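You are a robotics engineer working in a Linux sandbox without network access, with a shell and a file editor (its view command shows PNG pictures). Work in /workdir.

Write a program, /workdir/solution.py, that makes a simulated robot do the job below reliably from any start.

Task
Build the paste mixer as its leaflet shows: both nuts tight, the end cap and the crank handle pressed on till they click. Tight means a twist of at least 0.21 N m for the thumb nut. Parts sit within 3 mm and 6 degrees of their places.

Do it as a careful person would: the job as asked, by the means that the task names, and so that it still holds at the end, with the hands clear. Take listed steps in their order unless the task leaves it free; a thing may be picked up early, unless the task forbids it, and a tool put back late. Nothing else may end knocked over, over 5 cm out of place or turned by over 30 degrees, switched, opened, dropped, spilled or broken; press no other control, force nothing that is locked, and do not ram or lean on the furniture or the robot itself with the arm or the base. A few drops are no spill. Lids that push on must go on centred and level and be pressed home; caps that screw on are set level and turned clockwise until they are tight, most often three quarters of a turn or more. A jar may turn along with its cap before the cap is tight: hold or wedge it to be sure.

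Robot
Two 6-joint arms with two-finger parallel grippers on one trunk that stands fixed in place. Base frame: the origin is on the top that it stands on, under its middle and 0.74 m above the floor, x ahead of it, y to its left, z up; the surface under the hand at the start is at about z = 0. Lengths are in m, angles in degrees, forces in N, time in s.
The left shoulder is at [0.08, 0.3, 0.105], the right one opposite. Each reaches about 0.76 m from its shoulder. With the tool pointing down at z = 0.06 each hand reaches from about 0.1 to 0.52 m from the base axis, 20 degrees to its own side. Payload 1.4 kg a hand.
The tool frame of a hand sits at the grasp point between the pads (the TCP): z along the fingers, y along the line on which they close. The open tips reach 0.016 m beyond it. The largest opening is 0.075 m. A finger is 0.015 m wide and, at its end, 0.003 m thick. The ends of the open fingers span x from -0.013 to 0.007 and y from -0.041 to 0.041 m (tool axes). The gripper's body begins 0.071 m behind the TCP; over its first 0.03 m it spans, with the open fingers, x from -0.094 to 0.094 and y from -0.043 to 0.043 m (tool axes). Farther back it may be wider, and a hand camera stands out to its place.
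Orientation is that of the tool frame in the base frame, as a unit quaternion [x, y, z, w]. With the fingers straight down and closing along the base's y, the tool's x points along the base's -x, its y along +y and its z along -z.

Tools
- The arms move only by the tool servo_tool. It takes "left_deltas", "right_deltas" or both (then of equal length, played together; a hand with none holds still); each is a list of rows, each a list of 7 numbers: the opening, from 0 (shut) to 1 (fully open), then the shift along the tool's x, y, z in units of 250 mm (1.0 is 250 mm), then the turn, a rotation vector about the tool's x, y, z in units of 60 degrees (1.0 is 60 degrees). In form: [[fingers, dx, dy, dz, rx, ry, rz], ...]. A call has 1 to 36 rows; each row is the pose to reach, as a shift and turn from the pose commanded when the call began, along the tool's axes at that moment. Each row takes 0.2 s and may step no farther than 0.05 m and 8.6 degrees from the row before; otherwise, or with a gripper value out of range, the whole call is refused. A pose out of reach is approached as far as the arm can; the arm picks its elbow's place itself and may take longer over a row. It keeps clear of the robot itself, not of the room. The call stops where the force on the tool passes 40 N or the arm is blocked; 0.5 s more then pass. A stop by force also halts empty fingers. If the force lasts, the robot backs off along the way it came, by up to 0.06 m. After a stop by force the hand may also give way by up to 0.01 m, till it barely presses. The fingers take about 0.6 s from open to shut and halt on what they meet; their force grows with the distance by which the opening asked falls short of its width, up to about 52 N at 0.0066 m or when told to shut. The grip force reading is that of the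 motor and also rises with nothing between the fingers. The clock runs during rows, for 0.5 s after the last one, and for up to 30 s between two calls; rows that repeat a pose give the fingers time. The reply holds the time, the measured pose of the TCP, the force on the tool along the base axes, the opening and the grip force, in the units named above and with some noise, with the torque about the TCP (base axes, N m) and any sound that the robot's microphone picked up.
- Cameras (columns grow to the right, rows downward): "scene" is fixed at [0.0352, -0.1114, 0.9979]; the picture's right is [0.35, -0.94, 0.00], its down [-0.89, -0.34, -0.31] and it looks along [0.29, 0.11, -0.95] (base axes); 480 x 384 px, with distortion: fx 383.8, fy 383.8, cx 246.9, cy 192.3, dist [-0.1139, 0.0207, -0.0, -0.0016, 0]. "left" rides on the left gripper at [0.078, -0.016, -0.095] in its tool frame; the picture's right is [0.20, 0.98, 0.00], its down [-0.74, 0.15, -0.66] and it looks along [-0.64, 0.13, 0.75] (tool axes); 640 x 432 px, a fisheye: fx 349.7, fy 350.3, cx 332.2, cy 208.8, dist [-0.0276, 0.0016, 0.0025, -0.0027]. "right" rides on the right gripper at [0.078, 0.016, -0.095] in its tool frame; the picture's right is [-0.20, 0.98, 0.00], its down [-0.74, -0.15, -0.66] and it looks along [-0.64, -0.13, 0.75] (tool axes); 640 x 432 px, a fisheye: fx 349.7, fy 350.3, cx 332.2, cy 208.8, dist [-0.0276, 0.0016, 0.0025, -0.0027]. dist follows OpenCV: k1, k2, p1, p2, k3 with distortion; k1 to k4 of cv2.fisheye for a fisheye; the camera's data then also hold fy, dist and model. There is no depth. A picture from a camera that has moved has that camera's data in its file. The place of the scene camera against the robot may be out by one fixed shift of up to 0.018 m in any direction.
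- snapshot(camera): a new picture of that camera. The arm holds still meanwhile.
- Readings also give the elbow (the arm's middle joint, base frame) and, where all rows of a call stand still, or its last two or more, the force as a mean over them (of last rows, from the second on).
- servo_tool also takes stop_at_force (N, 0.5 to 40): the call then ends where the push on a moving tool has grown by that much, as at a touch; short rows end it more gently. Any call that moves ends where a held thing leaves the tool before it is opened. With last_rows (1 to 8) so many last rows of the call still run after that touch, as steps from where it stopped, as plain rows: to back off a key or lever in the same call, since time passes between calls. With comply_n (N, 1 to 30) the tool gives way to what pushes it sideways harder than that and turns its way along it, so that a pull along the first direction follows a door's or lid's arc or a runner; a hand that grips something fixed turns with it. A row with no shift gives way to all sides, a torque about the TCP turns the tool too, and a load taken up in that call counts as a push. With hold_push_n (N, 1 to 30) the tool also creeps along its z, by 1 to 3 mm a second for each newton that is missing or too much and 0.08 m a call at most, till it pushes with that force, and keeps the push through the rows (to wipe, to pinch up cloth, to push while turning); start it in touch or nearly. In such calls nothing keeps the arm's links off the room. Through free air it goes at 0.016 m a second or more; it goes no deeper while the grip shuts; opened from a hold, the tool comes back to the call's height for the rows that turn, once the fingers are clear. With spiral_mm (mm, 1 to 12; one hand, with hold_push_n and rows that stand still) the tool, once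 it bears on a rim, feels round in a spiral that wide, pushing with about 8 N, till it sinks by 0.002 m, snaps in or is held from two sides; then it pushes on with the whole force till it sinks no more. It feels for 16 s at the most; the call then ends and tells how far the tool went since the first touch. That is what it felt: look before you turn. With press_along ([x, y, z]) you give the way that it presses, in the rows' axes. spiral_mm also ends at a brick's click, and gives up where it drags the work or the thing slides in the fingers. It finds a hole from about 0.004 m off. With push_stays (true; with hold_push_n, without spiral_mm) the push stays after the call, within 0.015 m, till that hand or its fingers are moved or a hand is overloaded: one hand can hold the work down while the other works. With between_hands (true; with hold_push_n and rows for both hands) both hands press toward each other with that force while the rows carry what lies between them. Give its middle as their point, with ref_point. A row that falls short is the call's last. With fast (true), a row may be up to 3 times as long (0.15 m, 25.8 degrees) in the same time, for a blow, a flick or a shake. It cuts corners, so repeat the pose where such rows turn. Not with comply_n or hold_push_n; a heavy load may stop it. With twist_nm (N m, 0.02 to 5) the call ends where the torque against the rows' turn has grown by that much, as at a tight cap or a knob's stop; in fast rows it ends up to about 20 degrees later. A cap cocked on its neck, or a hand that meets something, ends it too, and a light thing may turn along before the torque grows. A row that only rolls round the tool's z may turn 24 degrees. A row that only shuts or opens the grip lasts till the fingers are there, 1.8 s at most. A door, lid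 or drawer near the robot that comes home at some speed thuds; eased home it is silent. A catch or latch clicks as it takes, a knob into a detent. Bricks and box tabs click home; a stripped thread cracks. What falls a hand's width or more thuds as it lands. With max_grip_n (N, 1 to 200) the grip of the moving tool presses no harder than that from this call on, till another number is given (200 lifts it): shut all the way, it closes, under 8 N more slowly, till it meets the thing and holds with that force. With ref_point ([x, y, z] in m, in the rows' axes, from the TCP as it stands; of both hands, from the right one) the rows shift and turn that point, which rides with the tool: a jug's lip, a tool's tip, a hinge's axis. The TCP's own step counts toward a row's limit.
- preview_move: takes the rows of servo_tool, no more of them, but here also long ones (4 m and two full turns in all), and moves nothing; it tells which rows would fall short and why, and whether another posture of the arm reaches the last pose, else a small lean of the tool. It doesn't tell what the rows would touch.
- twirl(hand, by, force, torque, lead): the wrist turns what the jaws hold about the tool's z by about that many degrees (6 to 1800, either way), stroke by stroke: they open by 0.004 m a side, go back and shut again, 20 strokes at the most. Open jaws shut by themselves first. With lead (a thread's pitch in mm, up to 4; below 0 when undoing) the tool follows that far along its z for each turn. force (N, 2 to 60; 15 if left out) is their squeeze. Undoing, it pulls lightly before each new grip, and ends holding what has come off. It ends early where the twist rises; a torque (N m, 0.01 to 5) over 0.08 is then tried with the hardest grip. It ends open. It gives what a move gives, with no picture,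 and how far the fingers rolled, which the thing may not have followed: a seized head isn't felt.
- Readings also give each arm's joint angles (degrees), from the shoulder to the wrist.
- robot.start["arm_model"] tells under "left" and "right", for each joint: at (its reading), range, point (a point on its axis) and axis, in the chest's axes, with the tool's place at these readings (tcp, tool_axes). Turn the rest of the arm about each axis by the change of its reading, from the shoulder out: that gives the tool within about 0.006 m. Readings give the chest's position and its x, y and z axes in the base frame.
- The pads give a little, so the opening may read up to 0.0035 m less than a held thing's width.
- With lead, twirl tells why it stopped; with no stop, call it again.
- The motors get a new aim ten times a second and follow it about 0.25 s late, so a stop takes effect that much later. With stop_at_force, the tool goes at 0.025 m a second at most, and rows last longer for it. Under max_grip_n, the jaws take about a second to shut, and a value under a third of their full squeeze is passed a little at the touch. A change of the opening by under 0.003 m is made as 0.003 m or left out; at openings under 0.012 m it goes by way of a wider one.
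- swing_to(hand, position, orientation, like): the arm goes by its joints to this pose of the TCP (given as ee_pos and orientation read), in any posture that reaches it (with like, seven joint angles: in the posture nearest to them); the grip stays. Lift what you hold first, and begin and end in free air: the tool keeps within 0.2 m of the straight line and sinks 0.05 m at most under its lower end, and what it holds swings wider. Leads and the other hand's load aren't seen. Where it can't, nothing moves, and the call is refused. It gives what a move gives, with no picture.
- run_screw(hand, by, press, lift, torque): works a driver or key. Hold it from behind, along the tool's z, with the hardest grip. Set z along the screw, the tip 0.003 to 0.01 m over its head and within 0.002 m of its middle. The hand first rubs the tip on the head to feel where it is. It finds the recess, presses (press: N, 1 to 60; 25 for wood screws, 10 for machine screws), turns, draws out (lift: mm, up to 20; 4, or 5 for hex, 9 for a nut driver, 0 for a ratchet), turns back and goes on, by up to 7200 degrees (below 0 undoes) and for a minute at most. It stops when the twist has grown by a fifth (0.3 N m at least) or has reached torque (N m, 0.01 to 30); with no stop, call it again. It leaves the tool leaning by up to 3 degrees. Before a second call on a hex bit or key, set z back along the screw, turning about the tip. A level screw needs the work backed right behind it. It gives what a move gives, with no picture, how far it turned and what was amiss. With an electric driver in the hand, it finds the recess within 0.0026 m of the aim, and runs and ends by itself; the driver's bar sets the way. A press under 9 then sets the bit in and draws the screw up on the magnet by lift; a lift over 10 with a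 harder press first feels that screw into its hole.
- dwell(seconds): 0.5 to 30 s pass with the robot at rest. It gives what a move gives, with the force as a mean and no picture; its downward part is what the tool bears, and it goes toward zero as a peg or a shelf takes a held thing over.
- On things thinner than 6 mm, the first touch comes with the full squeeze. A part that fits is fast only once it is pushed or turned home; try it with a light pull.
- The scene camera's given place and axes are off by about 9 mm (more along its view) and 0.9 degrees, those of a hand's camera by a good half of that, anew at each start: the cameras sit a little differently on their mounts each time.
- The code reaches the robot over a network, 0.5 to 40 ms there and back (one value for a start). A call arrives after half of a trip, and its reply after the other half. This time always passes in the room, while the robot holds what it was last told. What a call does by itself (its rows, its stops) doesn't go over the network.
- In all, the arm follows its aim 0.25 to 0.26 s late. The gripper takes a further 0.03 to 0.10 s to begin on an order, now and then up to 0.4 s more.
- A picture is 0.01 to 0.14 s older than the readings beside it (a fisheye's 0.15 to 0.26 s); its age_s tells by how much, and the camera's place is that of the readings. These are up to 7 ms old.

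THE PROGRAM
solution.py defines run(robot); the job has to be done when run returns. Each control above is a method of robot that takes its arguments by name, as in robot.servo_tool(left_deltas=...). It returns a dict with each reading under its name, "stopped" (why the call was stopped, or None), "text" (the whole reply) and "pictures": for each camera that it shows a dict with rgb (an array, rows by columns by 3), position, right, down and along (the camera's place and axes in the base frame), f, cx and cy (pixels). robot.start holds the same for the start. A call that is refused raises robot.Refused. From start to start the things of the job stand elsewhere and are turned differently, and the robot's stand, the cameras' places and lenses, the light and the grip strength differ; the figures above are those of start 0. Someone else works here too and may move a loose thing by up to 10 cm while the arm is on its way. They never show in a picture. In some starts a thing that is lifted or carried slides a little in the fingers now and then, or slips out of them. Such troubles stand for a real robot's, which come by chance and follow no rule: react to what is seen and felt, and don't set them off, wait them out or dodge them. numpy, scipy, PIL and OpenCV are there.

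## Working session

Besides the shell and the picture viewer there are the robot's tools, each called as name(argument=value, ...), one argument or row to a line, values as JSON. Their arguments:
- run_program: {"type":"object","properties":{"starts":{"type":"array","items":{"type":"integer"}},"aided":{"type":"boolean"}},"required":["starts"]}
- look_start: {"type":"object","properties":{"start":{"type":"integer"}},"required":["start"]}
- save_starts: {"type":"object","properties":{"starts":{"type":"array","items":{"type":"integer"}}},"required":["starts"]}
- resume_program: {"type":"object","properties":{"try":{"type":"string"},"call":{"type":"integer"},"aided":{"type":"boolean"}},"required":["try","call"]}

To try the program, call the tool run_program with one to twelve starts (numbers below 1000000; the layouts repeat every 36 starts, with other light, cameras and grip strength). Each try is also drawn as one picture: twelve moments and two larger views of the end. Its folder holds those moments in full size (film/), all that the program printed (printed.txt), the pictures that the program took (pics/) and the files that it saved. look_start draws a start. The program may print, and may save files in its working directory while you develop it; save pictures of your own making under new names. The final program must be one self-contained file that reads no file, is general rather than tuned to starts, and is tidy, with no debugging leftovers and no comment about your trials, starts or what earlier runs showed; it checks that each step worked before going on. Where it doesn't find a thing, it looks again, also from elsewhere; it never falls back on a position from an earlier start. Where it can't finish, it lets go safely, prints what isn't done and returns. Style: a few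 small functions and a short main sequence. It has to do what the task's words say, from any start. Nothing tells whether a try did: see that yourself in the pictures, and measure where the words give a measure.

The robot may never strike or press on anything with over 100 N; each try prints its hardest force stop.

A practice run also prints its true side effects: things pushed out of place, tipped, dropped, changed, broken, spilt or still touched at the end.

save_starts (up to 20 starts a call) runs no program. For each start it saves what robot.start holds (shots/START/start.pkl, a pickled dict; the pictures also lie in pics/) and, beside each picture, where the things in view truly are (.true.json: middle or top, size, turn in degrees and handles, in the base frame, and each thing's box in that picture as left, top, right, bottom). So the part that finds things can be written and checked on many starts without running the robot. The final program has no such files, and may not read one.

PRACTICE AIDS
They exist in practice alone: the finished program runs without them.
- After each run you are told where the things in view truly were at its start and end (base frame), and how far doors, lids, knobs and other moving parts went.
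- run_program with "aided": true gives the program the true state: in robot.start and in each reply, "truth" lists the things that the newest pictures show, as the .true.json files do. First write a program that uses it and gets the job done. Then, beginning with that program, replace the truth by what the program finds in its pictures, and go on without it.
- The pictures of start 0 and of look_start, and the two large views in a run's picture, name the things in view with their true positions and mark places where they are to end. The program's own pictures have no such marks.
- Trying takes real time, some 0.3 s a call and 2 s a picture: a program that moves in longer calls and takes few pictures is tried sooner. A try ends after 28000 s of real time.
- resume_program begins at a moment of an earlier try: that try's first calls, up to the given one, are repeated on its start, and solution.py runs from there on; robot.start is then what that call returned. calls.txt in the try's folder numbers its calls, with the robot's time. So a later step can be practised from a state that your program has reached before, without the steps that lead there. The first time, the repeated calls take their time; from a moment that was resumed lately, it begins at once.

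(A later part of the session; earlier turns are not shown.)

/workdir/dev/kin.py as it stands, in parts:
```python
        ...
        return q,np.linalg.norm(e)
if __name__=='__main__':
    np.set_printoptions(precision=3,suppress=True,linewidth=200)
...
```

View /workdir/runs/003_start0/film.png

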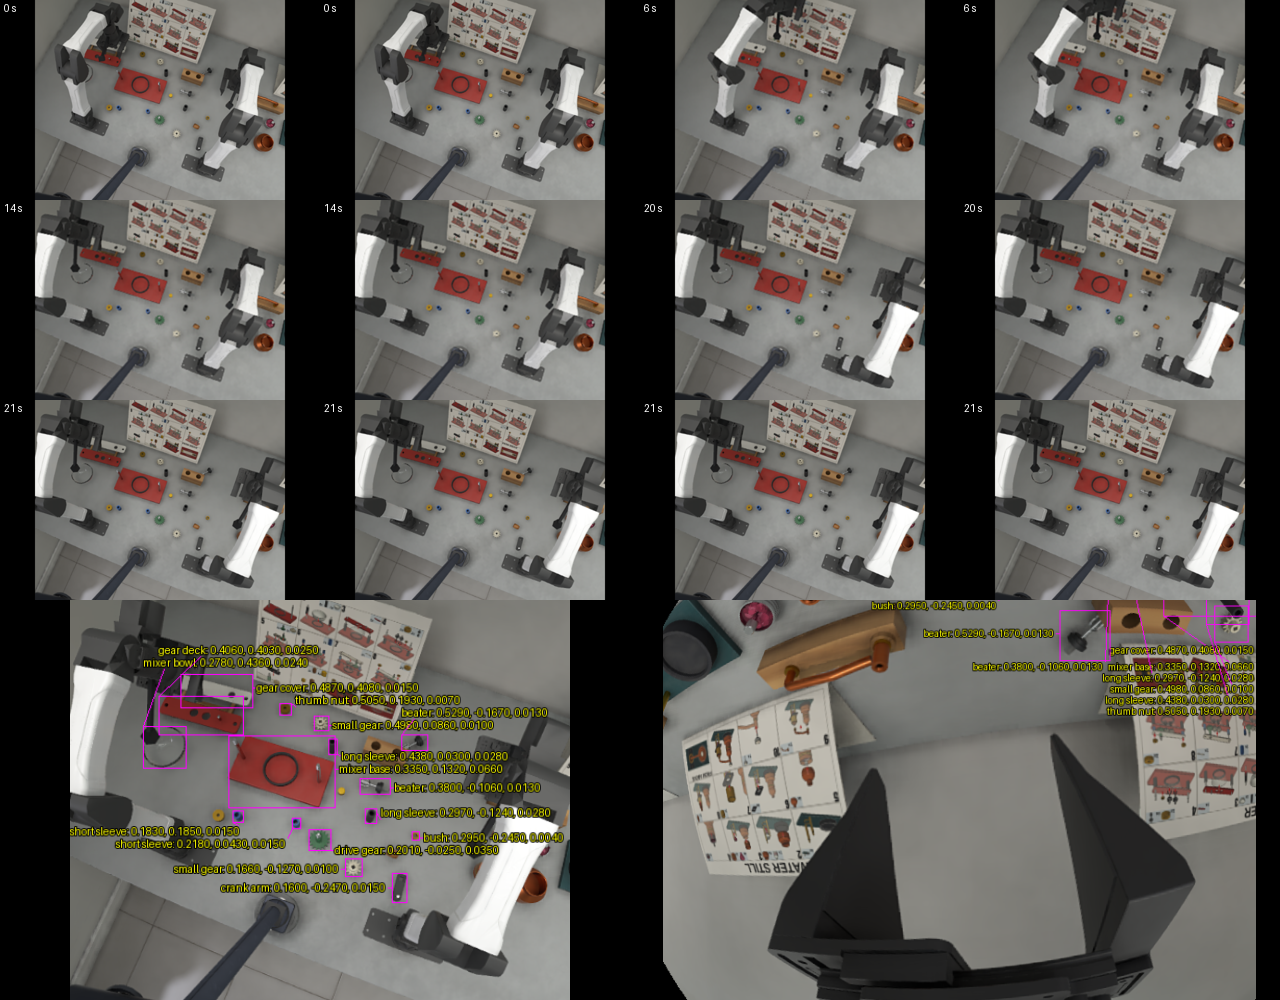

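```bash
cd /workdir; cat > dev/mont.py <<'E'
import sys,cv2,numpy as np,pickle
def mont(ims,cols,out,s=1.):
    ims=[cv2.resize(i,None,fx=s,fy=s,interpolation=cv2.INTER_CUBIC if s>1 else cv2.INTER_AREA) if s!=1 else i for i in ims]
    h=max(i.shape[0] for i in ims);w=max(i.shape[1] for i in ims)
    ims=[np.pad(i,((0,h-i.shape[0]),(0,w-i.shape[1]),(0,0))) for i in ims]
    while len(ims)%cols: ims.append(np.zeros_like(ims[0]))
    cv2.imwrite(out,np.vstack([np.hstack(ims[i:i+cols]) for i in range(0,len(ims),cols)]))
if __name__=='__main__':
    log=pickle.load(open(sys.argv[1]+'/log.pkl','rb'))
    ims=[]
    for i in map(int,sys.argv[4:]):
        im=log[i]['pic']['rgb'][:,:,::-1]
        im=np.ascontiguousarray(im[::-1,::-1] if log[i]['cam']!='scene' else im)
        cv2.putText(im,str(i),(5,20),0,.7,(0,255,255),2);ims.append(im)
    mont(ims,int(sys.argv[2]),'view/m.png',float(sys.argv[3]))
E
python3 dev/mont.py runs/003_start0 2 1.5 1 2 3 4 5 6
```

```text
(no output)
```

View /workdir/view/m.png

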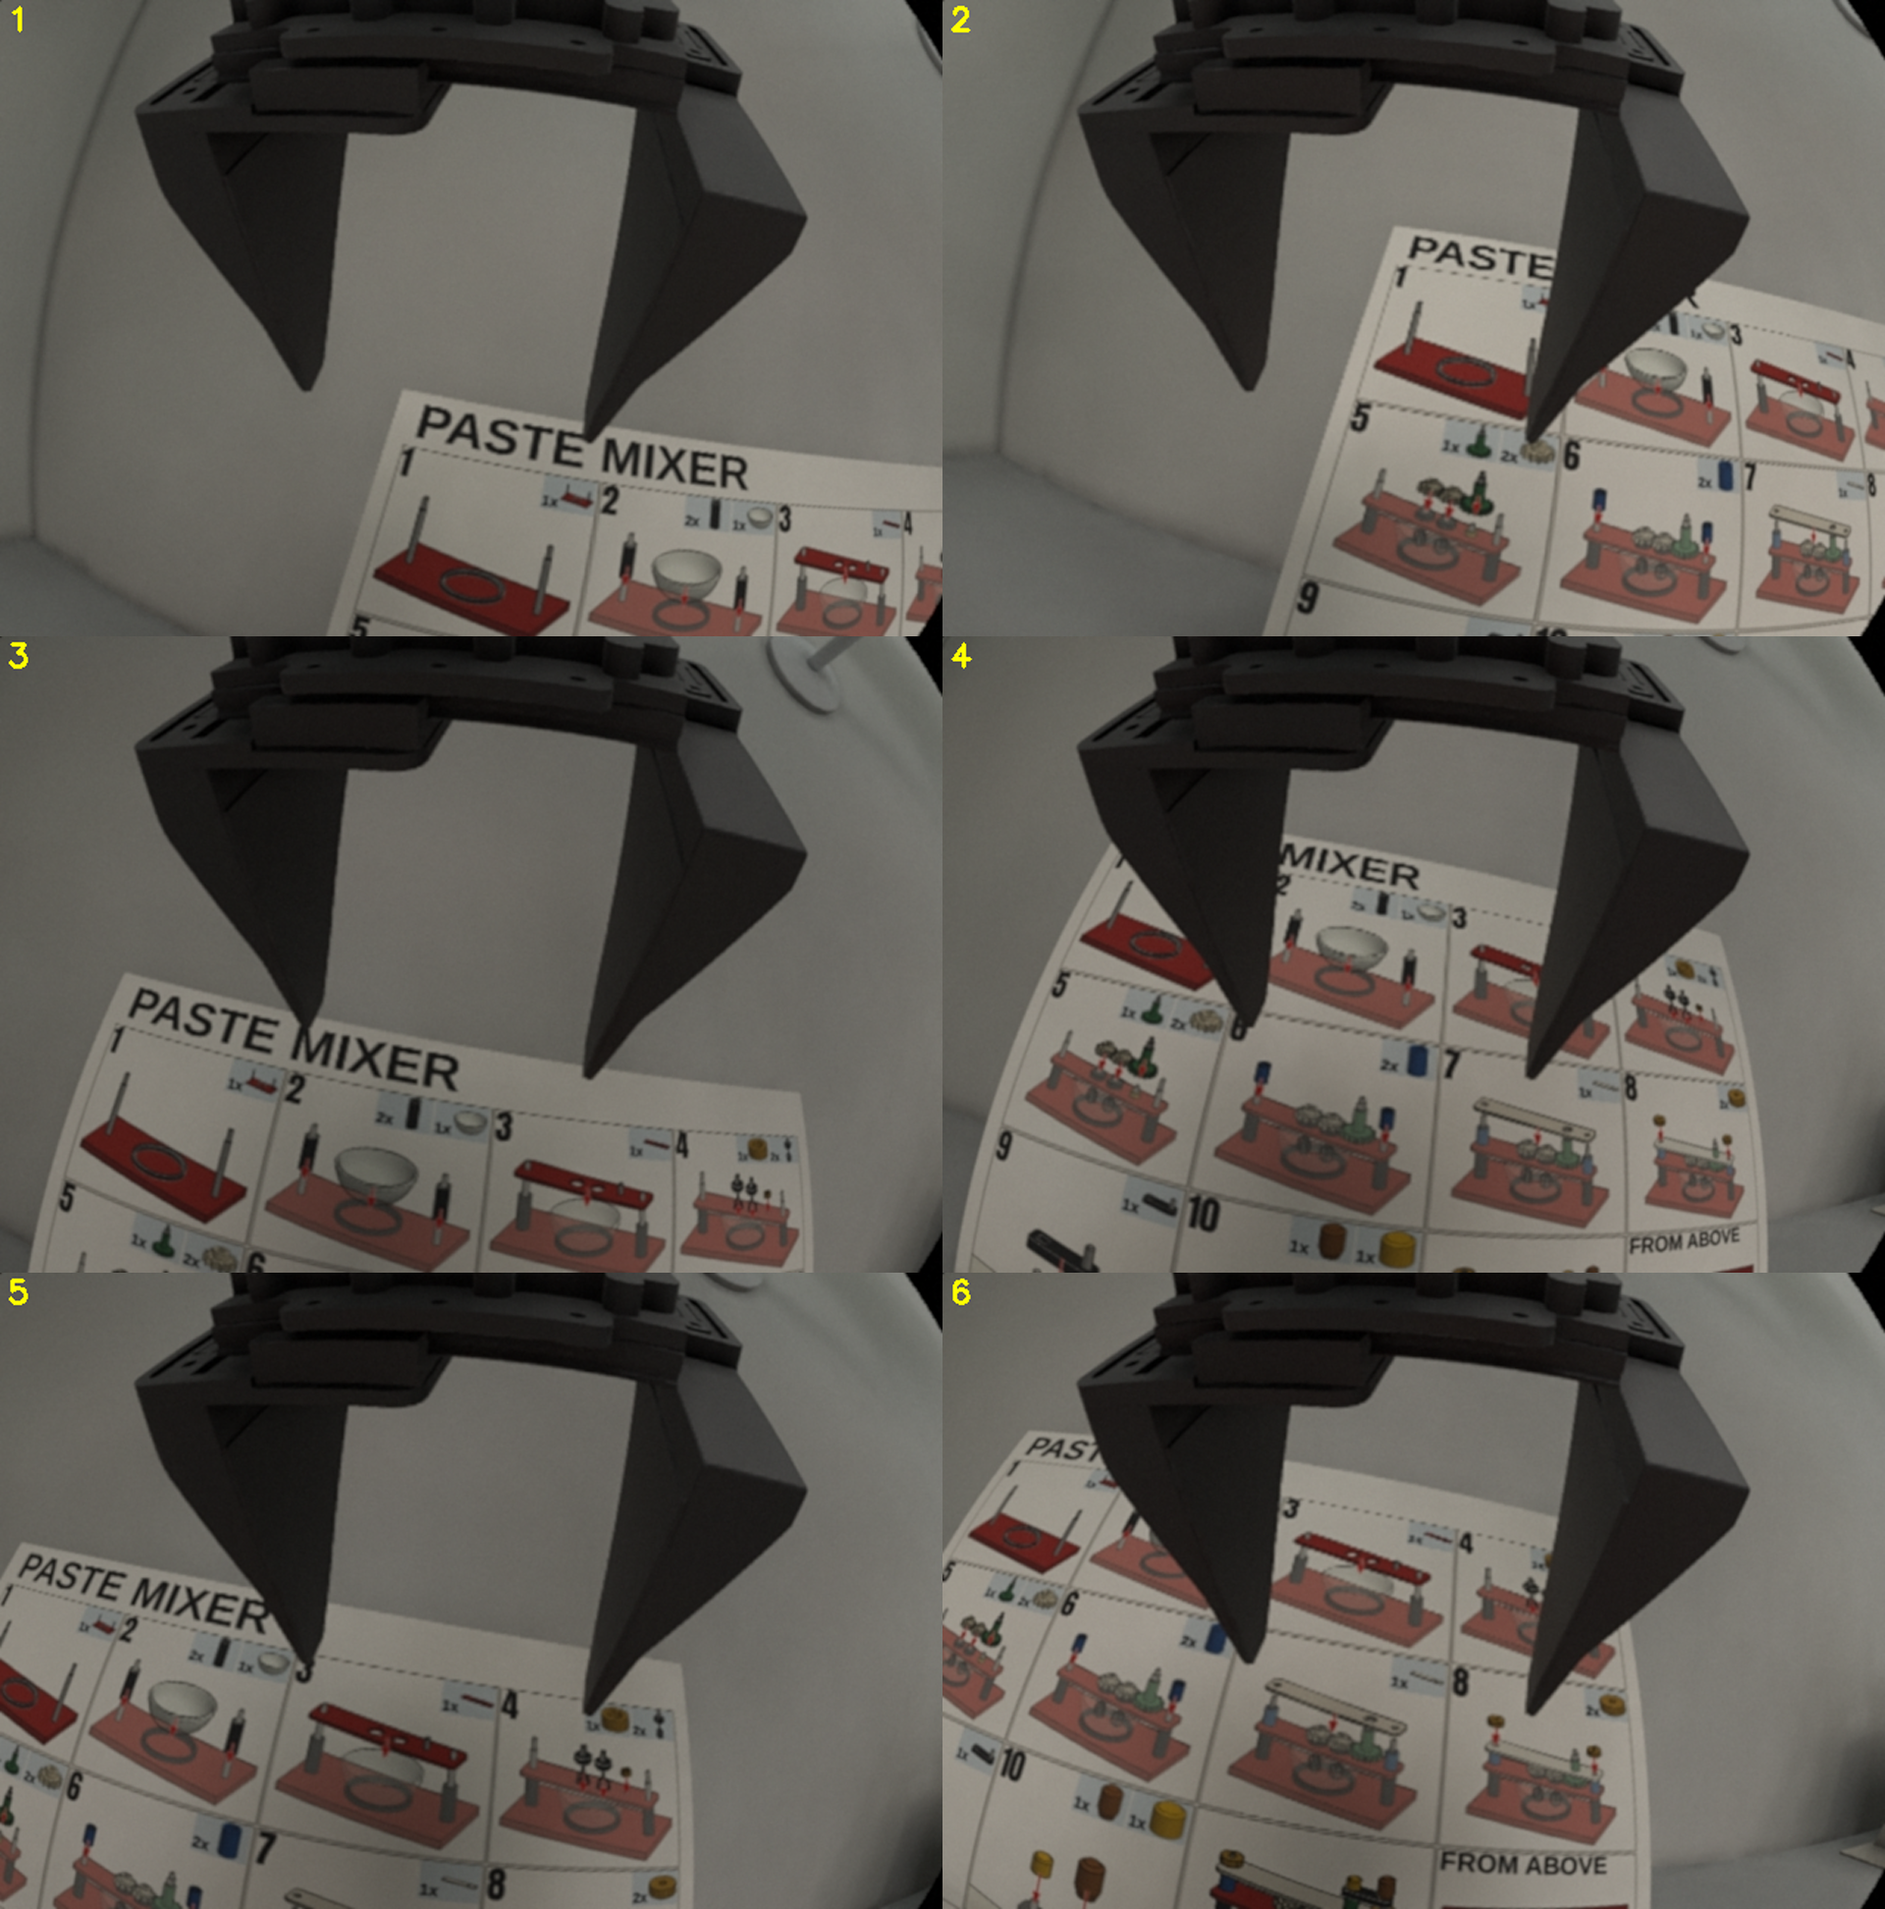

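```bash
cd /workdir; cat > dev/kin.py <<'E'
import numpy as np
from scipy.spatial.transform import Rotation as Rot

FOOT = {"left": np.array([0.06, 0.3, 0.105]), "right": np.array([0.06, -0.3, 0.105])}
HIP, UPPER, FORE, NECK, CROOK = 0.02, 0.264, 0.25224, 0.074, np.radians(13.76)
HAND = np.array([0.044, 0.0, 0.1663])
LOW = np.radians([-140, -88, 2, -88, -88, -118])
HIGH = np.radians([140, 118, 175, 88, 88, 118])


def turn(axis, angle):
    """Rotation matrices about the x, y or z axis (0, 1, 2)."""
    angle = np.asarray(angle, float)
    out = np.zeros(angle.shape + (3, 3))
    i, j = (axis + 1) % 3, (axis + 2) % 3
    out[..., axis, axis] = 1
    out[..., i, i] = out[..., j, j] = np.cos(angle)
    out[..., j, i] = np.sin(angle)
    out[..., i, j] = -out[..., j, i]
    return out


def pose(p=(0, 0, 0), R=np.eye(3)):
    p, R = np.asarray(p, float), np.asarray(R)
    T = np.zeros(np.broadcast_shapes(p.shape[:-1], R.shape[:-2]) + (4, 4))
    T[..., :3, :3], T[..., :3, 3], T[..., 3, 3] = R, p, 1
    return T


def links(side, q):
    yaw = turn(2, q[..., 0])
    lean = np.cumsum(q[..., 1:4], -1) - [0, CROOK, 0]
    points = [FOOT[side] + HIP * yaw[..., 0]]
    for k, length in enumerate((UPPER, FORE, NECK)):
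        R = yaw @ turn(1, lean[..., k])
        points.append(points[-1] + length * R[..., 2])
    R = R @ turn(0, q[..., 4]) @ turn(2, q[..., 5])
    return np.stack(points, -2), pose(points[-1] + R @ HAND, R)


def fk(side, q):
    return links(side, np.asarray(q))[1]


def ik(side, T):
    R = T[..., :3, :3]
    w = T[..., :3, 3] - R @ HAND - FOOT[side]
    yaw = np.arctan2(w[..., 1], w[..., 0])
    R = turn(2, -yaw) @ R
    lean = np.arctan2(R[..., 0, 2], R[..., 2, 2]) % (2 * np.pi)
    out = np.hypot(w[..., 0], w[..., 1]) - HIP - NECK * np.sin(lean)
    up = w[..., 2] - NECK * np.cos(lean)
    bend = np.arccos(np.clip((out**2 + up**2 - UPPER**2 - FORE**2) / (2 * UPPER * FORE), -1, 1))
    shoulder = np.arctan2(out, up) - np.arctan2(FORE * np.sin(bend), UPPER + FORE * np.cos(bend))
    return np.stack([yaw, shoulder, bend + CROOK, lean - shoulder - bend - CROOK,
                     -np.arcsin(np.clip(R[..., 1, 2], -1, 1)), np.arctan2(R[..., 1, 0], R[..., 1, 1])], -1)
E
cat > /tmp/a.py <<'E'
import sys;sys.path.insert(0,'dev')
from kin import *
import pickle
np.set_printoptions(precision=4,suppress=True,linewidth=200)
E=[];C={'left':[],'right':[]}
for i in range(24):
    s=pickle.load(open(f'shots/{i}/start.pkl','rb'))
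    for side,g in (('left',-1),('right',1)):
        m=s['arm_model'][side];a=m['at']
        q=np.radians([g*a[0],a[1],a[3],a[4],g*(a[5]-90),g*a[6]])
        T=fk(side,q)
        E.append(np.r_[T[:3,3]-m['tcp']-[0,0,.105],T[:3,3]-s[side+'_ee_pos'],np.abs(T[:3,:3]-np.array(m['tool_axes']).T).max(),np.abs(ik(side,T)-q).max()])
        p=s['pictures'][side]
        C[side].append(np.linalg.inv(T)@pose(p['position'],np.c_[p['right'],p['down'],p['along']]))
print(np.mean(E,0)*1e3,np.std(E,0)*1e3)
for k in C:
    print(np.mean(C[k],0),np.std(C[k],0).max(),Rot.from_matrix(np.mean(C[k],0)[:3,:3]).as_rotvec(),np.mean(C[k],0)[:3,3]*1e3)
E
python3 /tmp/a.py
```

```text
[ 0.002  -0.0001 -0.0432 -0.0105 -0.021  -0.0328  0.1134  0.    ] [0.0398 0.0319 0.0306 0.1239 0.1201 0.0899 0.0459 0.    ]
[[ 0.2028 -0.7386 -0.6429  0.0787]
 [ 0.9792  0.1531  0.133  -0.0167]
 [ 0.0001 -0.6565  0.7543 -0.0953]
 [ 0.      0.      0.      1.    ]] 0.0011071672225762342 [-0.5992 -0.488   1.3038] [ 78.705  -16.7347 -95.2671]
[[-0.203  -0.7386 -0.6429  0.078 ]
 [ 0.9792 -0.1531 -0.1334  0.0162]
 [ 0.0001 -0.6566  0.7543 -0.0955]
 [ 0.      0.      0.      1.    ]] 0.0011206653291698397 [-0.5147 -0.6326  1.69  ] [ 78.0318  16.1534 -95.5004]
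```

```bash
cd /workdir; cat > dev/base0.py <<'E'

import pickle, time, cv2
np.set_printoptions(precision=2,suppress=True,linewidth=200)
LOG=[];MOV=[]
inv=np.linalg.inv
CAM={'left':pose([.0787,-.0167,-.0953],Rot.from_rotvec([-0.5992,-0.488,1.3038]).as_matrix()),'right':pose([.078,.0162,-.0955],Rot.from_rotvec([-0.5147,-0.6326,1.69]).as_matrix())}
def tool(p,az,tilt=0.,side=0.):
    return pose(p,Rot.from_euler('ZYX',[az,-tilt,side],degrees=True).as_matrix()@np.diag([-1.,1,-1]))
def rv(R): return Rot.from_matrix(R[:3,:3]).as_rotvec()
def margin(side,T):
    q=ik(side,T);return np.degrees(np.minimum(q-LOW-np.radians([0,0,20,0,0,0]),HIGH-q).min(-1))
class Arm:
    def __init__(s,robot,side):
        s.r=robot;s.side=side;s.grip=1.;s.take(robot.start);s.C=s.T.copy()
    def take(s,o):
        s.o=o;s.T=pose(o[s.side+'_ee_pos'],Rot.from_quat(o[s.side+'_orientation']).as_matrix())
        return o
    def play(s,Ts,say=True,**kw):
        for i in range(0,len(Ts),36):
            rows=[]
            for T in Ts[i:i+36]:
                D=inv(s.C)@T;rows.append([float(x) for x in [s.grip,*(D[:3,3]/.25),*(np.degrees(rv(D))/60)]])
            o=s.take(s.r.servo_tool(**{s.side+'_deltas':rows},**kw));s.C=T
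            MOV.append(dict(side=s.side,C=T,T=s.T,o={k:v for k,v in o.items() if k!='pictures'},n=len(LOG)))
            ex=[(k,v) for k,v in o.items() if 'reach' in k or 'sound' in k]
            if say or o['stopped'] or ex:print(s.side[0],1e3*T[:3,3],'err',1e3*(s.T-T)[:3,3],'dq',np.degrees(ik(s.side,s.T)-ik(s.side,T)),o[s.side+'_force'],o['stopped'] or '',ex or '')
            if o['stopped']:break
        return o
    def line(s,T,step=.03,hold=0,**kw):
        d=(T-s.C)[:3,3];w=rv(inv(s.C)@T)
        n=int(max(1,np.ceil(np.linalg.norm(d)/step),np.ceil(np.degrees(np.linalg.norm(w))/8)))
        return s.play([pose(s.C[:3,3]+d*k/n,s.C[:3,:3]@Rot.from_rotvec(w*k/n).as_matrix()) for k in list(range(1,n+1))+[n]*hold],**kw)
    def go(s,T,hold=1,**kw):
        a,b=ik(s.side,s.C),ik(s.side,T)
        for n in range(1,200):
            Ts=fk(s.side,np.linspace(a,b,n+1));D=inv(Ts[:-1])@Ts[1:]
            if np.linalg.norm(D[:,:3,3],axis=1).max()<.04 and Rot.from_matrix(D[:,:3,:3]).magnitude().max()<np.radians(8):break
        return s.play(list(Ts[1:])+[Ts[-1]]*hold,**kw)
    def snap(s,tag=''):
        o=s.r.snapshot(camera=s.side)
        LOG.append(dict(pic=dict(o['pictures'][s.side]),cam=s.side,truth=o.get('truth'),C=s.C,T=s.T,tag=tag,o={k:v for k,v in s.o.items() if k!='pictures'},m=len(MOV)))
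    def look(s,target,az,tilt,dist,side=0,ray=(0,-.3,1)):
        T=tool([0,0,0],az,tilt,side);r=np.array(ray)/np.linalg.norm(ray)
        T[:3,3]=np.array(target)-(T@CAM[s.side]@np.r_[r*dist,1])[:3]
        return T
def scene(robot):
    o=robot.snapshot(camera='scene');LOG.append(dict(pic=dict(o['pictures']['scene']),cam='scene',truth=o.get('truth'),tag=''))
def run(robot):
    try: main(robot)
    finally: pickle.dump(LOG,open('log.pkl','wb'));pickle.dump(MOV,open('mov.pkl','wb'))
E
cat > dev/e2.py <<'E'
def main(robot):
    L=Arm(robot,'left');R=Arm(robot,'right')
    b=[t for t in robot.start['truth'] if t['name']=='mixer base'][0]['centre']
    rng=np.random.default_rng(0)
    for A in (L,R):
        A.snap('start');A.line(A.C,hold=2)
        A.home=tool([.38,FOOT[A.side][1]*1.2,.22],0,30)
        A.go(A.home)
    for A in (L,R):
        n=0
        az0=np.degrees(np.arctan2(b[1]-FOOT[A.side][1],b[0]-.06))
        while n<22:
            T=A.look([b[0],b[1],.02],az0+rng.uniform(-110,110),rng.uniform(-30,30),rng.uniform(.22,.42),rng.uniform(-35,35),ray=(rng.uniform(-.2,.2),-.28,1))
            P,_=links(A.side,ik(A.side,T))
            if margin(A.side,T)<4 or T[2,3]<.185 or (T@CAM[A.side])[2,3]<.19 or T[0,3]>.56 or P[:,0].max()>.56 or abs(P[-1,1]+FOOT[A.side][1])<.15 or abs(T[1,3]+FOOT[A.side][1])<.1:continue
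            n+=1;A.go(T);A.snap('base')
        T=A.look([b[0],b[1],.02],az0,25,.36);A.go(T);A.snap('step')
        for ax in range(3):
            for k in [1]*7+[-1]*14+[1]*7:
                T=T.copy();T[ax,3]+=k*.001;A.line(T,say=False)
                if A is L and len(MOV)%2:A.snap('step')
        A.go(A.home)
E
cat dev/kin.py dev/base0.py dev/e2.py > solution.py
```

```text
(no output)
```

run_program(
  starts=[8,7,3],
  aided=true,
)

```text
start 8: the program ran to its end; ended at 257 s after 310 calls; force stops 0; side effects: none; picture: runs/004_start8/film.png
truly, at the start (base frame, m): mixer base middle [0.355, 0.03, 0.066], turned -90.0 degrees; mixer bowl middle [0.224, 0.305, 0.024], turned 85.0 degrees; gear deck middle [0.39, 0.315, 0.025], turned -93.0 degrees; gear cover middle [0.471, 0.31, 0.015], turned -93.0 degrees; long sleeve middle [0.46, 0.154, 0.028], turned -96.0 degrees; short sleeve middle [0.218, 0.095, 0.015], turned -10.0 degrees; beater middle [0.372, -0.212, 0.013], turned 158.0 degrees; small gear middle [0.329, -0.364, 0.01], turned 64.0 degrees; long sleeve middle [0.232, -0.036, 0.028], turned 10.0 degrees; short sleeve middle [0.362, -0.298, 0.015], turned 57.0 degrees; beater middle [0.117, -0.129, 0.013], turned 93.0 degrees; small gear middle [0.561, -0.223, 0.01], turned 59.0 degrees; bush middle [0.223, 0.199, 0.004], turned -11.0 degrees; drive gear middle [0.214, -0.406, 0.035], turned -122.0 degrees; crank arm middle [0.166, -0.053, 0.015], turned 8.0 degrees; thumb nut middle [0.496, -0.005, 0.007], turned -20.0 degrees
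truly, at the end (base frame, m): mixer base middle [0.355, 0.03, 0.066], turned -90.0 degrees; mixer bowl middle [0.224, 0.305, 0.024], turned 85.0 degrees; gear deck middle [0.39, 0.315, 0.025], turned -93.0 degrees; gear cover middle [0.471, 0.31, 0.015], turned -93.0 degrees; long sleeve middle [0.46, 0.154, 0.028], turned -96.0 degrees; short sleeve middle [0.218, 0.095, 0.015], turned -10.0 degrees; beater middle [0.372, -0.212, 0.013], turned 158.0 degrees; small gear middle [0.329, -0.364, 0.01], turned 64.0 degrees; long sleeve middle [0.232, -0.036, 0.028], turned 10.0 degrees; short sleeve middle [0.362, -0.298, 0.015], turned 57.0 degrees; beater middle [0.117, -0.129, 0.013], turned 93.0 degrees; small gear middle [0.561, -0.223, 0.01], turned 59.0 degrees; bush middle [0.223, 0.199, 0.004], turned -11.0 degrees; drive gear middle [0.214, -0.406, 0.035], turned -122.0 degrees; crank arm middle [0.166, -0.053, 0.015], turned 8.0 degrees; thumb nut middle [0.496, -0.005, 0.007], turned -20.0 degrees
79 -18.45 203.42] err [ 0.11 -0.65  1.48] dq [-0.16 -0.39  0.09 -0.11 -0.33 -0.33] [-0.3, -0.8, -0.1]  
r [145.36 -19.81 205.94] err [ 0.74 -1.69 -0.74] dq [-0.36 -0.37  0.51 -0.24 -0.27 -0.35] [-1.4, -2.4, -2.6]  
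r [310.88   8.13 235.64] err [-0.08 -0.33 -2.84] dq [ 0.07 -0.23  0.86 -0.58  0.26  0.14] [0.7, 0.2, 0.2]  
r [333.9   -0.25 200.59] err [-0.6  -0.85  0.51] dq [ 0.01 -0.1  -0.06  0.29  0.21  0.13] [0.0, 0.5, -0.3]  
r [302.25 -73.97 197.65] err [-0.15  1.57 -0.85] dq [ 0.07  0.17  0.09 -0.19 -0.27  0.47] [1.2, 1.5, 0.4]  
r [ 288.11 -128.03  216.29] err [ 1.89  0.33 -0.29] dq [-0.01  0.3  -0.31 -0.12  0.15  0.11] [1.3, 0.3, 1.2]  
r [212.37  41.29 244.5 ] err [0.23 0.41 0.5 ] dq [-0.14  0.26 -0.45  0.23 -0.28 -0.31] [0.5, 0.9, 0.3]  
r [253.65  -3.87 235.37] err [0.45 0.37 0.63] dq [ 0.22  0.26 -0.56  0.4   0.51  0.37] [1.7, 1.4, 2.0]  
r [252.24  32.29 210.13] err [ 0.46 -0.39 -0.43] dq [-0.15  0.22 -0.26  0.37 -0.12  0.15] [2.2, 1.1, 2.0]  
r [272.16 -91.83 209.67] err [-0.56 -0.27 -0.07] dq [ 0.06 -0.17  0.19 -0.08  0.11  0.19] [-0.2, 0.5, -0.7]  
r [278.94  -2.35 218.53] err [-0.94 -1.75 -0.03] dq [-0.09 -0.49  0.33  0.03 -0.49  0.2 ] [0.6, -4.6, -2.6]  
r [ 201.01 -115.19  237.06] err [-0.31 -0.11  1.24] dq [ 0.18  0.11 -0.39  0.36  0.13 -0.22] [-2.0, 0.2, -0.2]  
r [311.75 -29.62 204.46] err [-1.65 -0.78  1.74] dq [-0.05 -0.2  -0.14  0.47 -0.2  -0.37] [-1.1, 0.4, 0.1]  
r [310.97 -54.   250.35] err [ 1.03 -0.4  -2.65] dq [-0.15  0.3   0.22 -0.04 -0.02  0.06] [0.0, 0.8, -0.2]  
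r [240.79 -43.83 190.01] err [-0.19 -0.97  1.89] dq [-0.38  0.02 -0.41  0.54 -0.55 -0.39] [1.6, 0.7, 0.2]  
r [ 266.95 -126.25  229.5 ] err [-0.75  1.15  0.7 ] dq [ 0.07  0.03 -0.18  0.08 -0.32  0.17] [0.2, 0.6, 0.8]  
r [199.21 -95.47 215.93] err [-0.01  0.87  1.57] dq [-0.09  0.65 -0.9   0.66 -0.38 -0.23] [0.5, 0.6, 0.7]  
r [ 202.09 -144.41  194.88] err [ 0.11 -1.59  0.92] dq [-0.34  0.1  -0.37  0.57 -0.12 -0.26] [0.7, 0.3, 0.2]  
r [225.53  35.59 293.72] err [ 1.07 -0.49  0.78] dq [-0.22  0.03 -0.19  0.02 -0.09 -0.37] [0.7, -1.7, -0.9]  
r [189.45   0.74 194.73] err [ 0.15 -0.24  1.27] dq [-0.26  0.14 -0.46  0.4  -0.42 -0.2 ] [-0.1, 0.0, 0.7]  
r [177.5  -86.97 208.66] err [-0.7   0.27  1.74] dq [ 0.32 -0.13 -0.27  0.15  0.26  0.22] [0.8, 0.2, 1.4]  
r [238.47 -79.4  202.29] err [-1.07 -0.3  -0.39] dq [ 0.08 -0.2   0.25 -0.04 -0.04  0.16] [-1.2, -1.2, -2.0]  
r [ 380. -360.  220.] err [ 0.5 -1.5  0.5] dq [-0.35  0.22 -0.33  0.14 -0.25 -0.16] [-1.8, 0.9, -2.1]

start 7: the program ran to its end; ended at 257 s after 310 calls; force stops 0; side effects: none; picture: runs/004_start7/film.png
truly, at the start (base frame, m): mixer base middle [0.346, -0.016, 0.066], turned -92.0 degrees; mixer bowl middle [0.227, 0.202, 0.024], turned 170.0 degrees; gear deck middle [0.399, 0.319, 0.024], turned 97.0 degrees; gear cover middle [0.476, 0.268, 0.015], turned -90.0 degrees; long sleeve middle [0.236, 0.09, 0.028], turned 42.0 degrees; short sleeve middle [0.153, -0.152, 0.015], turned 147.0 degrees; beater middle [0.338, -0.186, 0.013], turned 77.0 degrees; small gear middle [0.141, -0.235, 0.01], turned -164.0 degrees; long sleeve middle [0.246, -0.019, 0.028], turned -147.0 degrees; short sleeve middle [0.416, 0.148, 0.015], turned 178.0 degrees; beater middle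 [0.278, -0.237, 0.013], turned -109.0 degrees; small gear middle [0.477, 0.021, 0.01], turned 132.0 degrees; bush middle [0.21, 0.034, 0.004], turned 146.0 degrees; drive gear middle [0.429, -0.486, 0.035], turned -113.0 degrees; crank arm middle [0.346, -0.308, 0.015], turned 54.0 degrees; thumb nut middle [0.21, -0.084, 0.007], turned 111.0 degrees
truly, at the end (base frame, m): mixer base middle [0.346, -0.016, 0.066], turned -92.0 degrees; mixer bowl middle [0.227, 0.202, 0.024], turned 170.0 degrees; gear deck middle [0.399, 0.319, 0.024], turned 97.0 degrees; gear cover middle [0.476, 0.268, 0.015], turned -90.0 degrees; long sleeve middle [0.236, 0.09, 0.028], turned 42.0 degrees; short sleeve middle [0.153, -0.152, 0.015], turned 147.0 degrees; beater middle [0.338, -0.186, 0.013], turned 77.0 degrees; small gear middle [0.141, -0.235, 0.01], turned -164.0 degrees; long sleeve middle [0.246, -0.019, 0.028], turned -147.0 degrees; short sleeve middle [0.416, 0.148, 0.015], turned 178.0 degrees; beater middle [0.278, -0.237, 0.013], turned -109.0 degrees; small gear middle [0.477, 0.021, 0.01], turned 132.0 degrees; bush middle [0.21, 0.034, 0.004], turned 146.0 degrees; drive gear middle [0.429, -0.486, 0.035], turned -113.0 degrees; crank arm middle [0.346, -0.308, 0.015], turned 54.0 degrees; thumb nut middle [0.21, -0.084, 0.007], turned 111.0 degrees
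[-0.72 -0.85 -1.32] dq [-0.05 -0.37  0.68 -0.4  -0.2   0.09] [-1.8, -4.2, -2.6]  
r [300.66 -35.21 235.64] err [-1.06  0.31 -0.64] dq [ 0.21 -0.07  0.14  0.    0.15  0.  ] [0.6, -0.3, 1.3]  
r [323.14 -44.95 200.59] err [-1.34  0.65  0.11] dq [ 0.3  -0.47  0.51 -0.43  0.28  0.22] [-1.4, -1.0, -0.9]  
r [375.81 -57.96 216.86] err [-0.31 -0.14 -0.56] dq [-0.01  0.1  -0.06  0.14 -0.06  0.16] [-1.0, -0.9, -0.4]  
r [ 287.16 -116.66  197.65] err [ 0.74 -0.54 -1.25] dq [-0.01  0.15  0.05 -0.07  0.28  0.01] [-0.3, 0.6, -0.2]  
r [223.07 -15.05 257.62] err [ 1.43  0.35 -3.52] dq [-0.34  0.23  0.58 -0.45 -0.37 -0.38] [1.0, 0.2, -0.3]  
r [204.29   3.74 244.5 ] err [ 0.51 -0.24 -1.2 ] dq [-0.06  0.35 -0.22  0.32  0.07 -0.09] [0.0, 1.7, 0.8]  
r [255.95 -41.4  189.81] err [-1.15 -1.2  -0.31] dq [ 0.09 -0.46  0.67 -0.23  0.2   0.4 ] [-1.3, -2.3, -1.5]  
r [242.82 -43.79 235.37] err [ 0.78  0.59 -0.17] dq [ 0.13  0.4  -0.46  0.25  0.29  0.01] [0.7, 0.7, 1.0]  
r [243.55  -7.61 210.13] err [-0.05 -0.19  0.27] dq [ 0.02 -0.04 -0.02  0.1   0.07  0.29] [1.8, 1.3, 0.5]  
r [ 256.07 -132.69  209.67] err [ 0.63 -0.91 -0.37] dq [-0.26  0.04  0.05  0.02 -0.05 -0.12] [-1.0, -0.4, -1.1]  
r [268.15 -43.78 218.53] err [-0.55 -0.12  0.87] dq [ 0.05 -0.05 -0.21  0.2  -0.08  0.38] [0.8, 0.4, 0.8]  
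r [274.38  17.96 258.07] err [-0.18 -0.56  0.13] dq [ 0.03 -0.27  0.33 -0.25  0.15 -0.28] [-0.9, -1.0, -1.5]  
r [299.28 -72.95 204.46] err [ 1.62 -1.15 -0.06] dq [-0.31  0.21 -0.22  0.11 -0.01 -0.28] [-1.3, 1.8, 0.5]  
r [297.06 -97.24 250.35] err [ 1.34  0.44 -2.45] dq [ 0.1   0.35  0.1  -0.17  0.29  0.35] [-0.1, 0.1, -1.5]  
r [227.61 -82.92 190.01] err [ 0.69 -0.58  1.99] dq [-0.32  0.61 -1.01  1.   -0.24 -0.28] [0.8, 1.1, 0.9]  
r [ 248.82 -166.75  229.5 ] err [-1.42 -0.15 -0.4 ] dq [-0.04 -0.26  0.31 -0.01 -0.27  0.02] [-0.5, 1.7, 1.3]  
r [ 183.03 -131.99  215.93] err [-0.43 -0.31 -0.23] dq [ 0.02 -0.03  0.04  0.11  0.02  0.15] [2.5, 0.0, 1.4]  
r [ 183.   -181.02  194.88] err [-0.2  -0.48 -0.58] dq [ 0.09 -0.03  0.11  0.03  0.21  0.3 ] [0.1, 1.4, 3.2]  
r [217.09  -2.73 293.72] err [ 1.01 -0.57  0.08] dq [-0.31 -0.17  0.24 -0.26 -0.22 -0.22] [-0.4, 0.4, -0.2]  
r [179.   -35.38 194.73] err [ 0.6   0.58 -2.33] dq [ 0.   -0.03  0.59 -0.66  0.11 -0.16] [0.5, -1.2, -1.6]  
r [ 223.17 -118.28  202.29] err [-0.77  1.08 -0.09] dq [ 0.42  0.23 -0.18  0.15  0.3   0.48] [1.2, 0.2, -0.6]  
r [ 380. -360.  220.] err [-0.3  0.7  0.2] dq [ 0.28 -0.04 -0.03  0.1   0.37  0.18] [-0.4, 1.3, -0.6]

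start 3: the program ran to its end; ended at 251 s after 310 calls; force stops 0; side effects: none; picture: runs/004_start3/film.png
truly, at the start (base frame, m): mixer base middle [0.355, -0.02, 0.066], turned -90.0 degrees; mixer bowl middle [0.215, 0.219, 0.024], turned 142.0 degrees; gear deck middle [0.376, 0.323, 0.025], turned 90.0 degrees; gear cover middle [0.477, 0.25, 0.015], turned -90.0 degrees; long sleeve middle [0.546, 0.292, 0.028], turned 55.0 degrees; short sleeve middle [0.37, -0.215, 0.015], turned 132.0 degrees; beater middle [0.499, 0.077, 0.013], turned -163.0 degrees; small gear middle [0.482, 0.009, 0.01], turned -174.0 degrees; long sleeve middle [0.341, 0.153, 0.028], turned -86.0 degrees; short sleeve middle [0.225, -0.071, 0.015], turned 43.0 degrees; beater middle [0.156, -0.063, 0.013], turned -120.0 degrees; small gear middle [0.446, -0.382, 0.01], turned -111.0 degrees; bush middle [0.414, -0.316, 0.004], turned 102.0 degrees; drive gear middle [0.194, -0.251, 0.035], turned -89.0 degrees; crank arm middle [0.49, -0.135, 0.015], turned 15.0 degrees; thumb nut middle [0.197, 0.061, 0.007], turned -19.0 degrees
truly, at the end (base frame, m): mixer base middle [0.355, -0.02, 0.066], turned -90.0 degrees; mixer bowl middle [0.215, 0.219, 0.024], turned 142.0 degrees; gear deck middle [0.376, 0.323, 0.025], turned 90.0 degrees; gear cover middle [0.477, 0.25, 0.015], turned -90.0 degrees; long sleeve middle [0.546, 0.292, 0.028], turned 55.0 degrees; short sleeve middle [0.37, -0.215, 0.015], turned 132.0 degrees; beater middle [0.499, 0.077, 0.013], turned -163.0 degrees; small gear middle [0.482, 0.009, 0.01], turned -174.0 degrees; long sleeve middle [0.341, 0.153, 0.028], turned -86.0 degrees; short sleeve middle [0.225, -0.071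, 0.015], turned 43.0 degrees; beater middle [0.156, -0.063, 0.013], turned -120.0 degrees; small gear middle [0.446, -0.382, 0.01], turned -111.0 degrees; bush middle [0.414, -0.316, 0.004], turned 102.0 degrees; drive gear middle [0.194, -0.251, 0.035], turned -89.0 degrees; crank arm middle [0.49, -0.135, 0.015], turned 15.0 degrees; thumb nut middle [0.197, 0.061, 0.007], turned -19.0 degrees
4 -0.78  0.28] dq [-0.09 -0.41  0.4  -0.29 -0.13 -0.29] [-0.2, -1.7, -1.3]  
r [309.23 -38.18 235.64] err [-0.73  0.98 -1.04] dq [ 0.33  0.    0.15 -0.16  0.31 -0.03] [1.7, 1.1, 0.2]  
r [331.49 -48.42 200.59] err [ 0.31 -0.18 -0.19] dq [-0.05 -0.1   0.18 -0.2   0.    0.02] [-2.3, -0.8, -1.9]  
r [383.85 -62.63 216.86] err [-0.55  0.03 -0.36] dq [ 0.01 -0.35  0.58 -0.51 -0.12  0.42] [-1.6, -1.3, -1.3]  
r [ 293.9  -119.3   197.65] err [ 0.4   0.5  -0.85] dq [ 0.17  0.25 -0.13  0.01  0.14 -0.26] [2.1, 1.1, 1.0]  
r [232.13 -16.28 257.62] err [-0.43 -0.52 -1.42] dq [-0.11 -0.66  1.2  -0.89 -0.24 -0.27] [-0.3, -1.1, -2.1]  
r [213.77   2.94 244.5 ] err [-0.27  0.06 -2.  ] dq [-0.01 -0.02  0.44 -0.3  -0.1  -0.34] [1.3, -0.6, -0.2]  
r [251.22 -45.45 235.37] err [-1.02 -0.75 -0.97] dq [ 0.06 -0.13  0.26  0.12  0.08  0.2 ] [1.0, 2.4, 1.9]  
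r [252.77  -9.3  210.13] err [0.23 0.6  0.47] dq [-0.03  0.18 -0.27  0.18 -0.11  0.38] [0.8, 0.8, 0.6]  
r [ 262.46 -134.63  209.67] err [-0.66 -0.77  0.13] dq [ 0.04 -0.26  0.18 -0.01  0.2   0.09] [-1.3, -0.3, -0.8]  
r [276.54 -46.01 218.53] err [-0.54 -0.29  0.07] dq [ 0.03 -0.37  0.34 -0.35 -0.13  0.06] [-0.2, -0.4, 0.2]  
r [284.17  15.57 258.07] err [-1.47 -0.17 -1.97] dq [ 0.14 -0.18  0.6  -0.21 -0.01 -0.26] [0.1, 0.5, -0.8]  
r [307.01 -75.88 204.46] err [ 1.09 -1.12  0.74] dq [-0.14 -0.06 -0.21  0.12  0.3   0.1 ] [0.7, 1.0, 1.1]  
r [ 304.24 -100.11  250.35] err [ 0.96 -0.69 -2.35] dq [-0.06 -0.07  0.48 -0.44  0.34  0.18] [-2.7, 1.5, -3.0]  
r [235.13 -84.23 190.01] err [-0.23  1.43  2.79] dq [ 0.3   0.3  -0.8   0.47  0.04  0.06] [0.8, 0.0, 0.5]  
r [ 254.44 -168.51  229.5 ] err [-1.24  1.21 -1.  ] dq [ 0.28 -0.37  0.58 -0.44 -0.03  0.6 ] [-0.3, 0.2, -0.8]  
r [ 189.46 -132.29  215.93] err [-0.96  0.29 -0.13] dq [ 0.39 -0.09  0.07  0.03  0.24  0.23] [2.8, -0.6, 3.1]  
r [ 188.31 -181.3   194.88] err [-0.71 -0.4   0.72] dq [-0.14 -0.16 -0.12  0.17 -0.19  0.24] [0.0, -1.0, -0.2]  
r [226.42  -3.82 293.72] err [-1.02 -0.68 -0.62] dq [ 0.08 -0.05  0.07  0.24 -0.    0.1 ] [-0.1, -0.7, -2.0]  
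r [187.61 -35.6  194.73] err [ 0.99  0.5  -0.03] dq [-0.14  0.14 -0.1  -0.16  0.   -0.38] [-0.5, 0.6, 0.5]  
r [ 168.51 -122.03  208.66] err [-1.01  1.63 -0.16] dq [ 0.71  0.26 -0.12 -0.02  0.3   0.32] [-0.4, 0.4, 1.3]  
r [ 229.9  -119.49  202.29] err [-0.1   0.19 -0.59] dq [-0.1  -0.11  0.24 -0.22 -0.18  0.15] [-1.2, 0.8, -1.1]  
r [ 380. -360.  220.] err [-2.2  0.7  1.2] dq [ 0.33 -0.41  0.08  0.3   0.67  0.39] [-0.9, 0.6, 0.1]
```

```bash
cd /workdir; ls runs; head -30 runs/*start8/printed.txt; df -h . | tail -1
```

```text
003_start0
004_start3
004_start7
004_start8
l [396.6 297.  118.6] err [-0.1 -0.1 -0.1] dq [-0.03 -0.03  0.06 -0.03 -0.    0.09] [0.1, 0.9, 0.3]  
l [380. 360. 220.] err [ 0.1  1.3 -0.7] dq [-0.03  0.03  0.13 -0.16 -0.53 -0.13] [1.7, -0.2, 0.7]  
r [ 399.5 -296.9  125.5] err [0.  0.2 0. ] dq [ 0.04  0.   -0.    0.    0.   -0.07] [-0.2, 0.0, 0.1]  
r [ 380. -360.  220.] err [ 0.6  0.6 -0.4] dq [ 0.4  -0.15  0.3  -0.39  0.58  0.14] [1.1, 0.4, 1.1]  
l [179.41 185.41 203.15] err [ 0.99 -0.91 -0.45] dq [ 0.46  0.01  0.18 -0.43  0.48  0.38] [-0.1, 0.0, 0.0]  
l [321.92  74.55 240.84] err [-1.12  0.35 -2.24] dq [-0.2  -0.1   0.36  0.   -0.45  0.05] [-0.7, -0.1, 0.0]  
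l [204.72  81.81 260.4 ] err [ 0.48 -0.81  1.5 ] dq [ 0.02 -0.15 -0.05 -0.28  0.06 -0.36] [1.3, -0.1, 1.0]  
l [235.84 -10.15 192.17] err [-0.64 -0.05 -0.17] dq [-0.05 -0.09  0.14 -0.12  0.09  0.27] [-0.1, 1.0, -1.9]  
l [282.29  42.73 277.14] err [-0.49 -0.43 -1.64] dq [-0.16  0.13  0.12  0.05 -0.1   0.02] [1.3, -1.0, 1.2]  
l [260.91  68.61 190.97] err [-0.81 -0.01 -0.17] dq [-0.05 -0.23  0.3  -0.13  0.07 -0.26] [0.9, 0.1, 1.3]  
l [210.52  31.73 208.08] err [-0.82 -0.63 -0.58] dq [-0.07 -0.1   0.25 -0.18  0.17 -0.37] [-0.4, 1.1, -1.5]  
l [301.09  45.82 207.54] err [ 0.41  1.58 -1.84] dq [ 0.15 -0.2   0.6  -0.3  -0.24  0.02] [-1.7, 1.4, -1.4]  
l [311.2  185.34 217.01] err [-1.   -0.54  0.59] dq [-0.27 -0.07 -0.1   0.13 -0.16 -0.41] [0.2, -0.2, 0.5]  
l [259.17 189.18 220.65] err [ 0.33  0.02 -0.15] dq [-0.09  0.26 -0.2   0.19 -0.16  0.13] [-1.2, 0.0, -0.5]  
l [269.79  84.91 204.75] err [0.61 1.19 0.65] dq [ 0.22 -0.02 -0.18  0.2  -0.03  0.3 ] [0.6, 0.6, 1.0]  
l [231.3  130.82 193.97] err [ 0.6   0.08 -0.97] dq [ 0.25  0.19  0.04 -0.07  0.24  0.25] [0.9, 0.5, -1.8]  
l [260.04 182.57 204.83] err [ 0.06 -0.67 -0.53] dq [-0.11  0.3  -0.13  0.07 -0.   -0.24] [-0.1, 0.0, 0.0]  
l [256.93 179.21 190.33] err [ 0.27 -0.21 -0.43] dq [ 0.3   0.35 -0.24  0.18  0.39 -0.01] [0.0, 0.1, 0.6]  
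l [305.59  18.88 254.77] err [-1.39  0.02  0.23] dq [-0.32 -0.17  0.06  0.11 -0.4  -0.11] [-1.2, 1.2, -1.2]  
l [167.14  91.93 194.07] err [ 0.76  0.17 -0.67] dq [ 0.45 -0.17  0.23 -0.38  0.42  0.37] [1.1, -2.2, 2.3]  
l [385.6  196.02 198.63] err [-0.9   0.48 -0.13] dq [-0.24 -0.23  0.22 -0.09 -0.56 -0.31] [-0.9, 1.1, -0.6]  
l [288.04  79.98 242.85] err [ 0.66 -2.48 -0.65] dq [ 0.07  0.22 -0.15 -0.38  0.36  0.45] [0.7, -1.0, 0.9]  
l [296.37 100.83 261.31] err [-0.97 -0.33 -2.41] dq [-0.22 -0.02  0.44 -0.17 -0.22  0.23] [0.3, 1.2, -0.8]  
l [188.7   49.48 225.22] err [-0.9  -0.38 -0.02] dq [-0.19  0.37 -0.42  0.49 -0.01 -0.15] [2.4, -1.9, 2.3]  
l [230.67  30.88 241.03] err [-1.47 -0.88 -0.13] dq [-0.7  -0.04  0.01  0.02 -0.78 -0.29] [-1.4, 1.5, -2.2]  
l [287.95  65.66 235.81] err [ 0.15 -0.26 -0.11] dq [-0.04  0.31 -0.35  0.29 -0.05  0.28] [-0.5, -1.2, 0.7]  
l [228.95 127.29 202.8 ] err [-0.05 -0.89 -0.8 ] dq [-0.17 -0.08  0.29 -0.36 -0.08 -0.21] [-0.1, 0.3, -1.4]  
l [380. 360. 220.] err [-1.5 -1.6 -2.5] dq [-0.35 -0.4   0.92 -0.37 -0.32 -0.26] [-0.5, 0.3, -0.2]  
r [338.45 -73.07 221.96] err [-1.05 -1.03  0.94] dq [-0.05 -0.47  0.3  -0.11 -0.15  0.24] [0.5, 0.4, 0.5]  
r [290.79 -18.45 203.42] err [ 0.11 -0.65  1.48] dq [-0.16 -0.39  0.09 -0.11 -0.33 -0.33] [-0.3, -0.8, -0.1]  
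/dev/vda        252G  1.8G   80G   3% /
```

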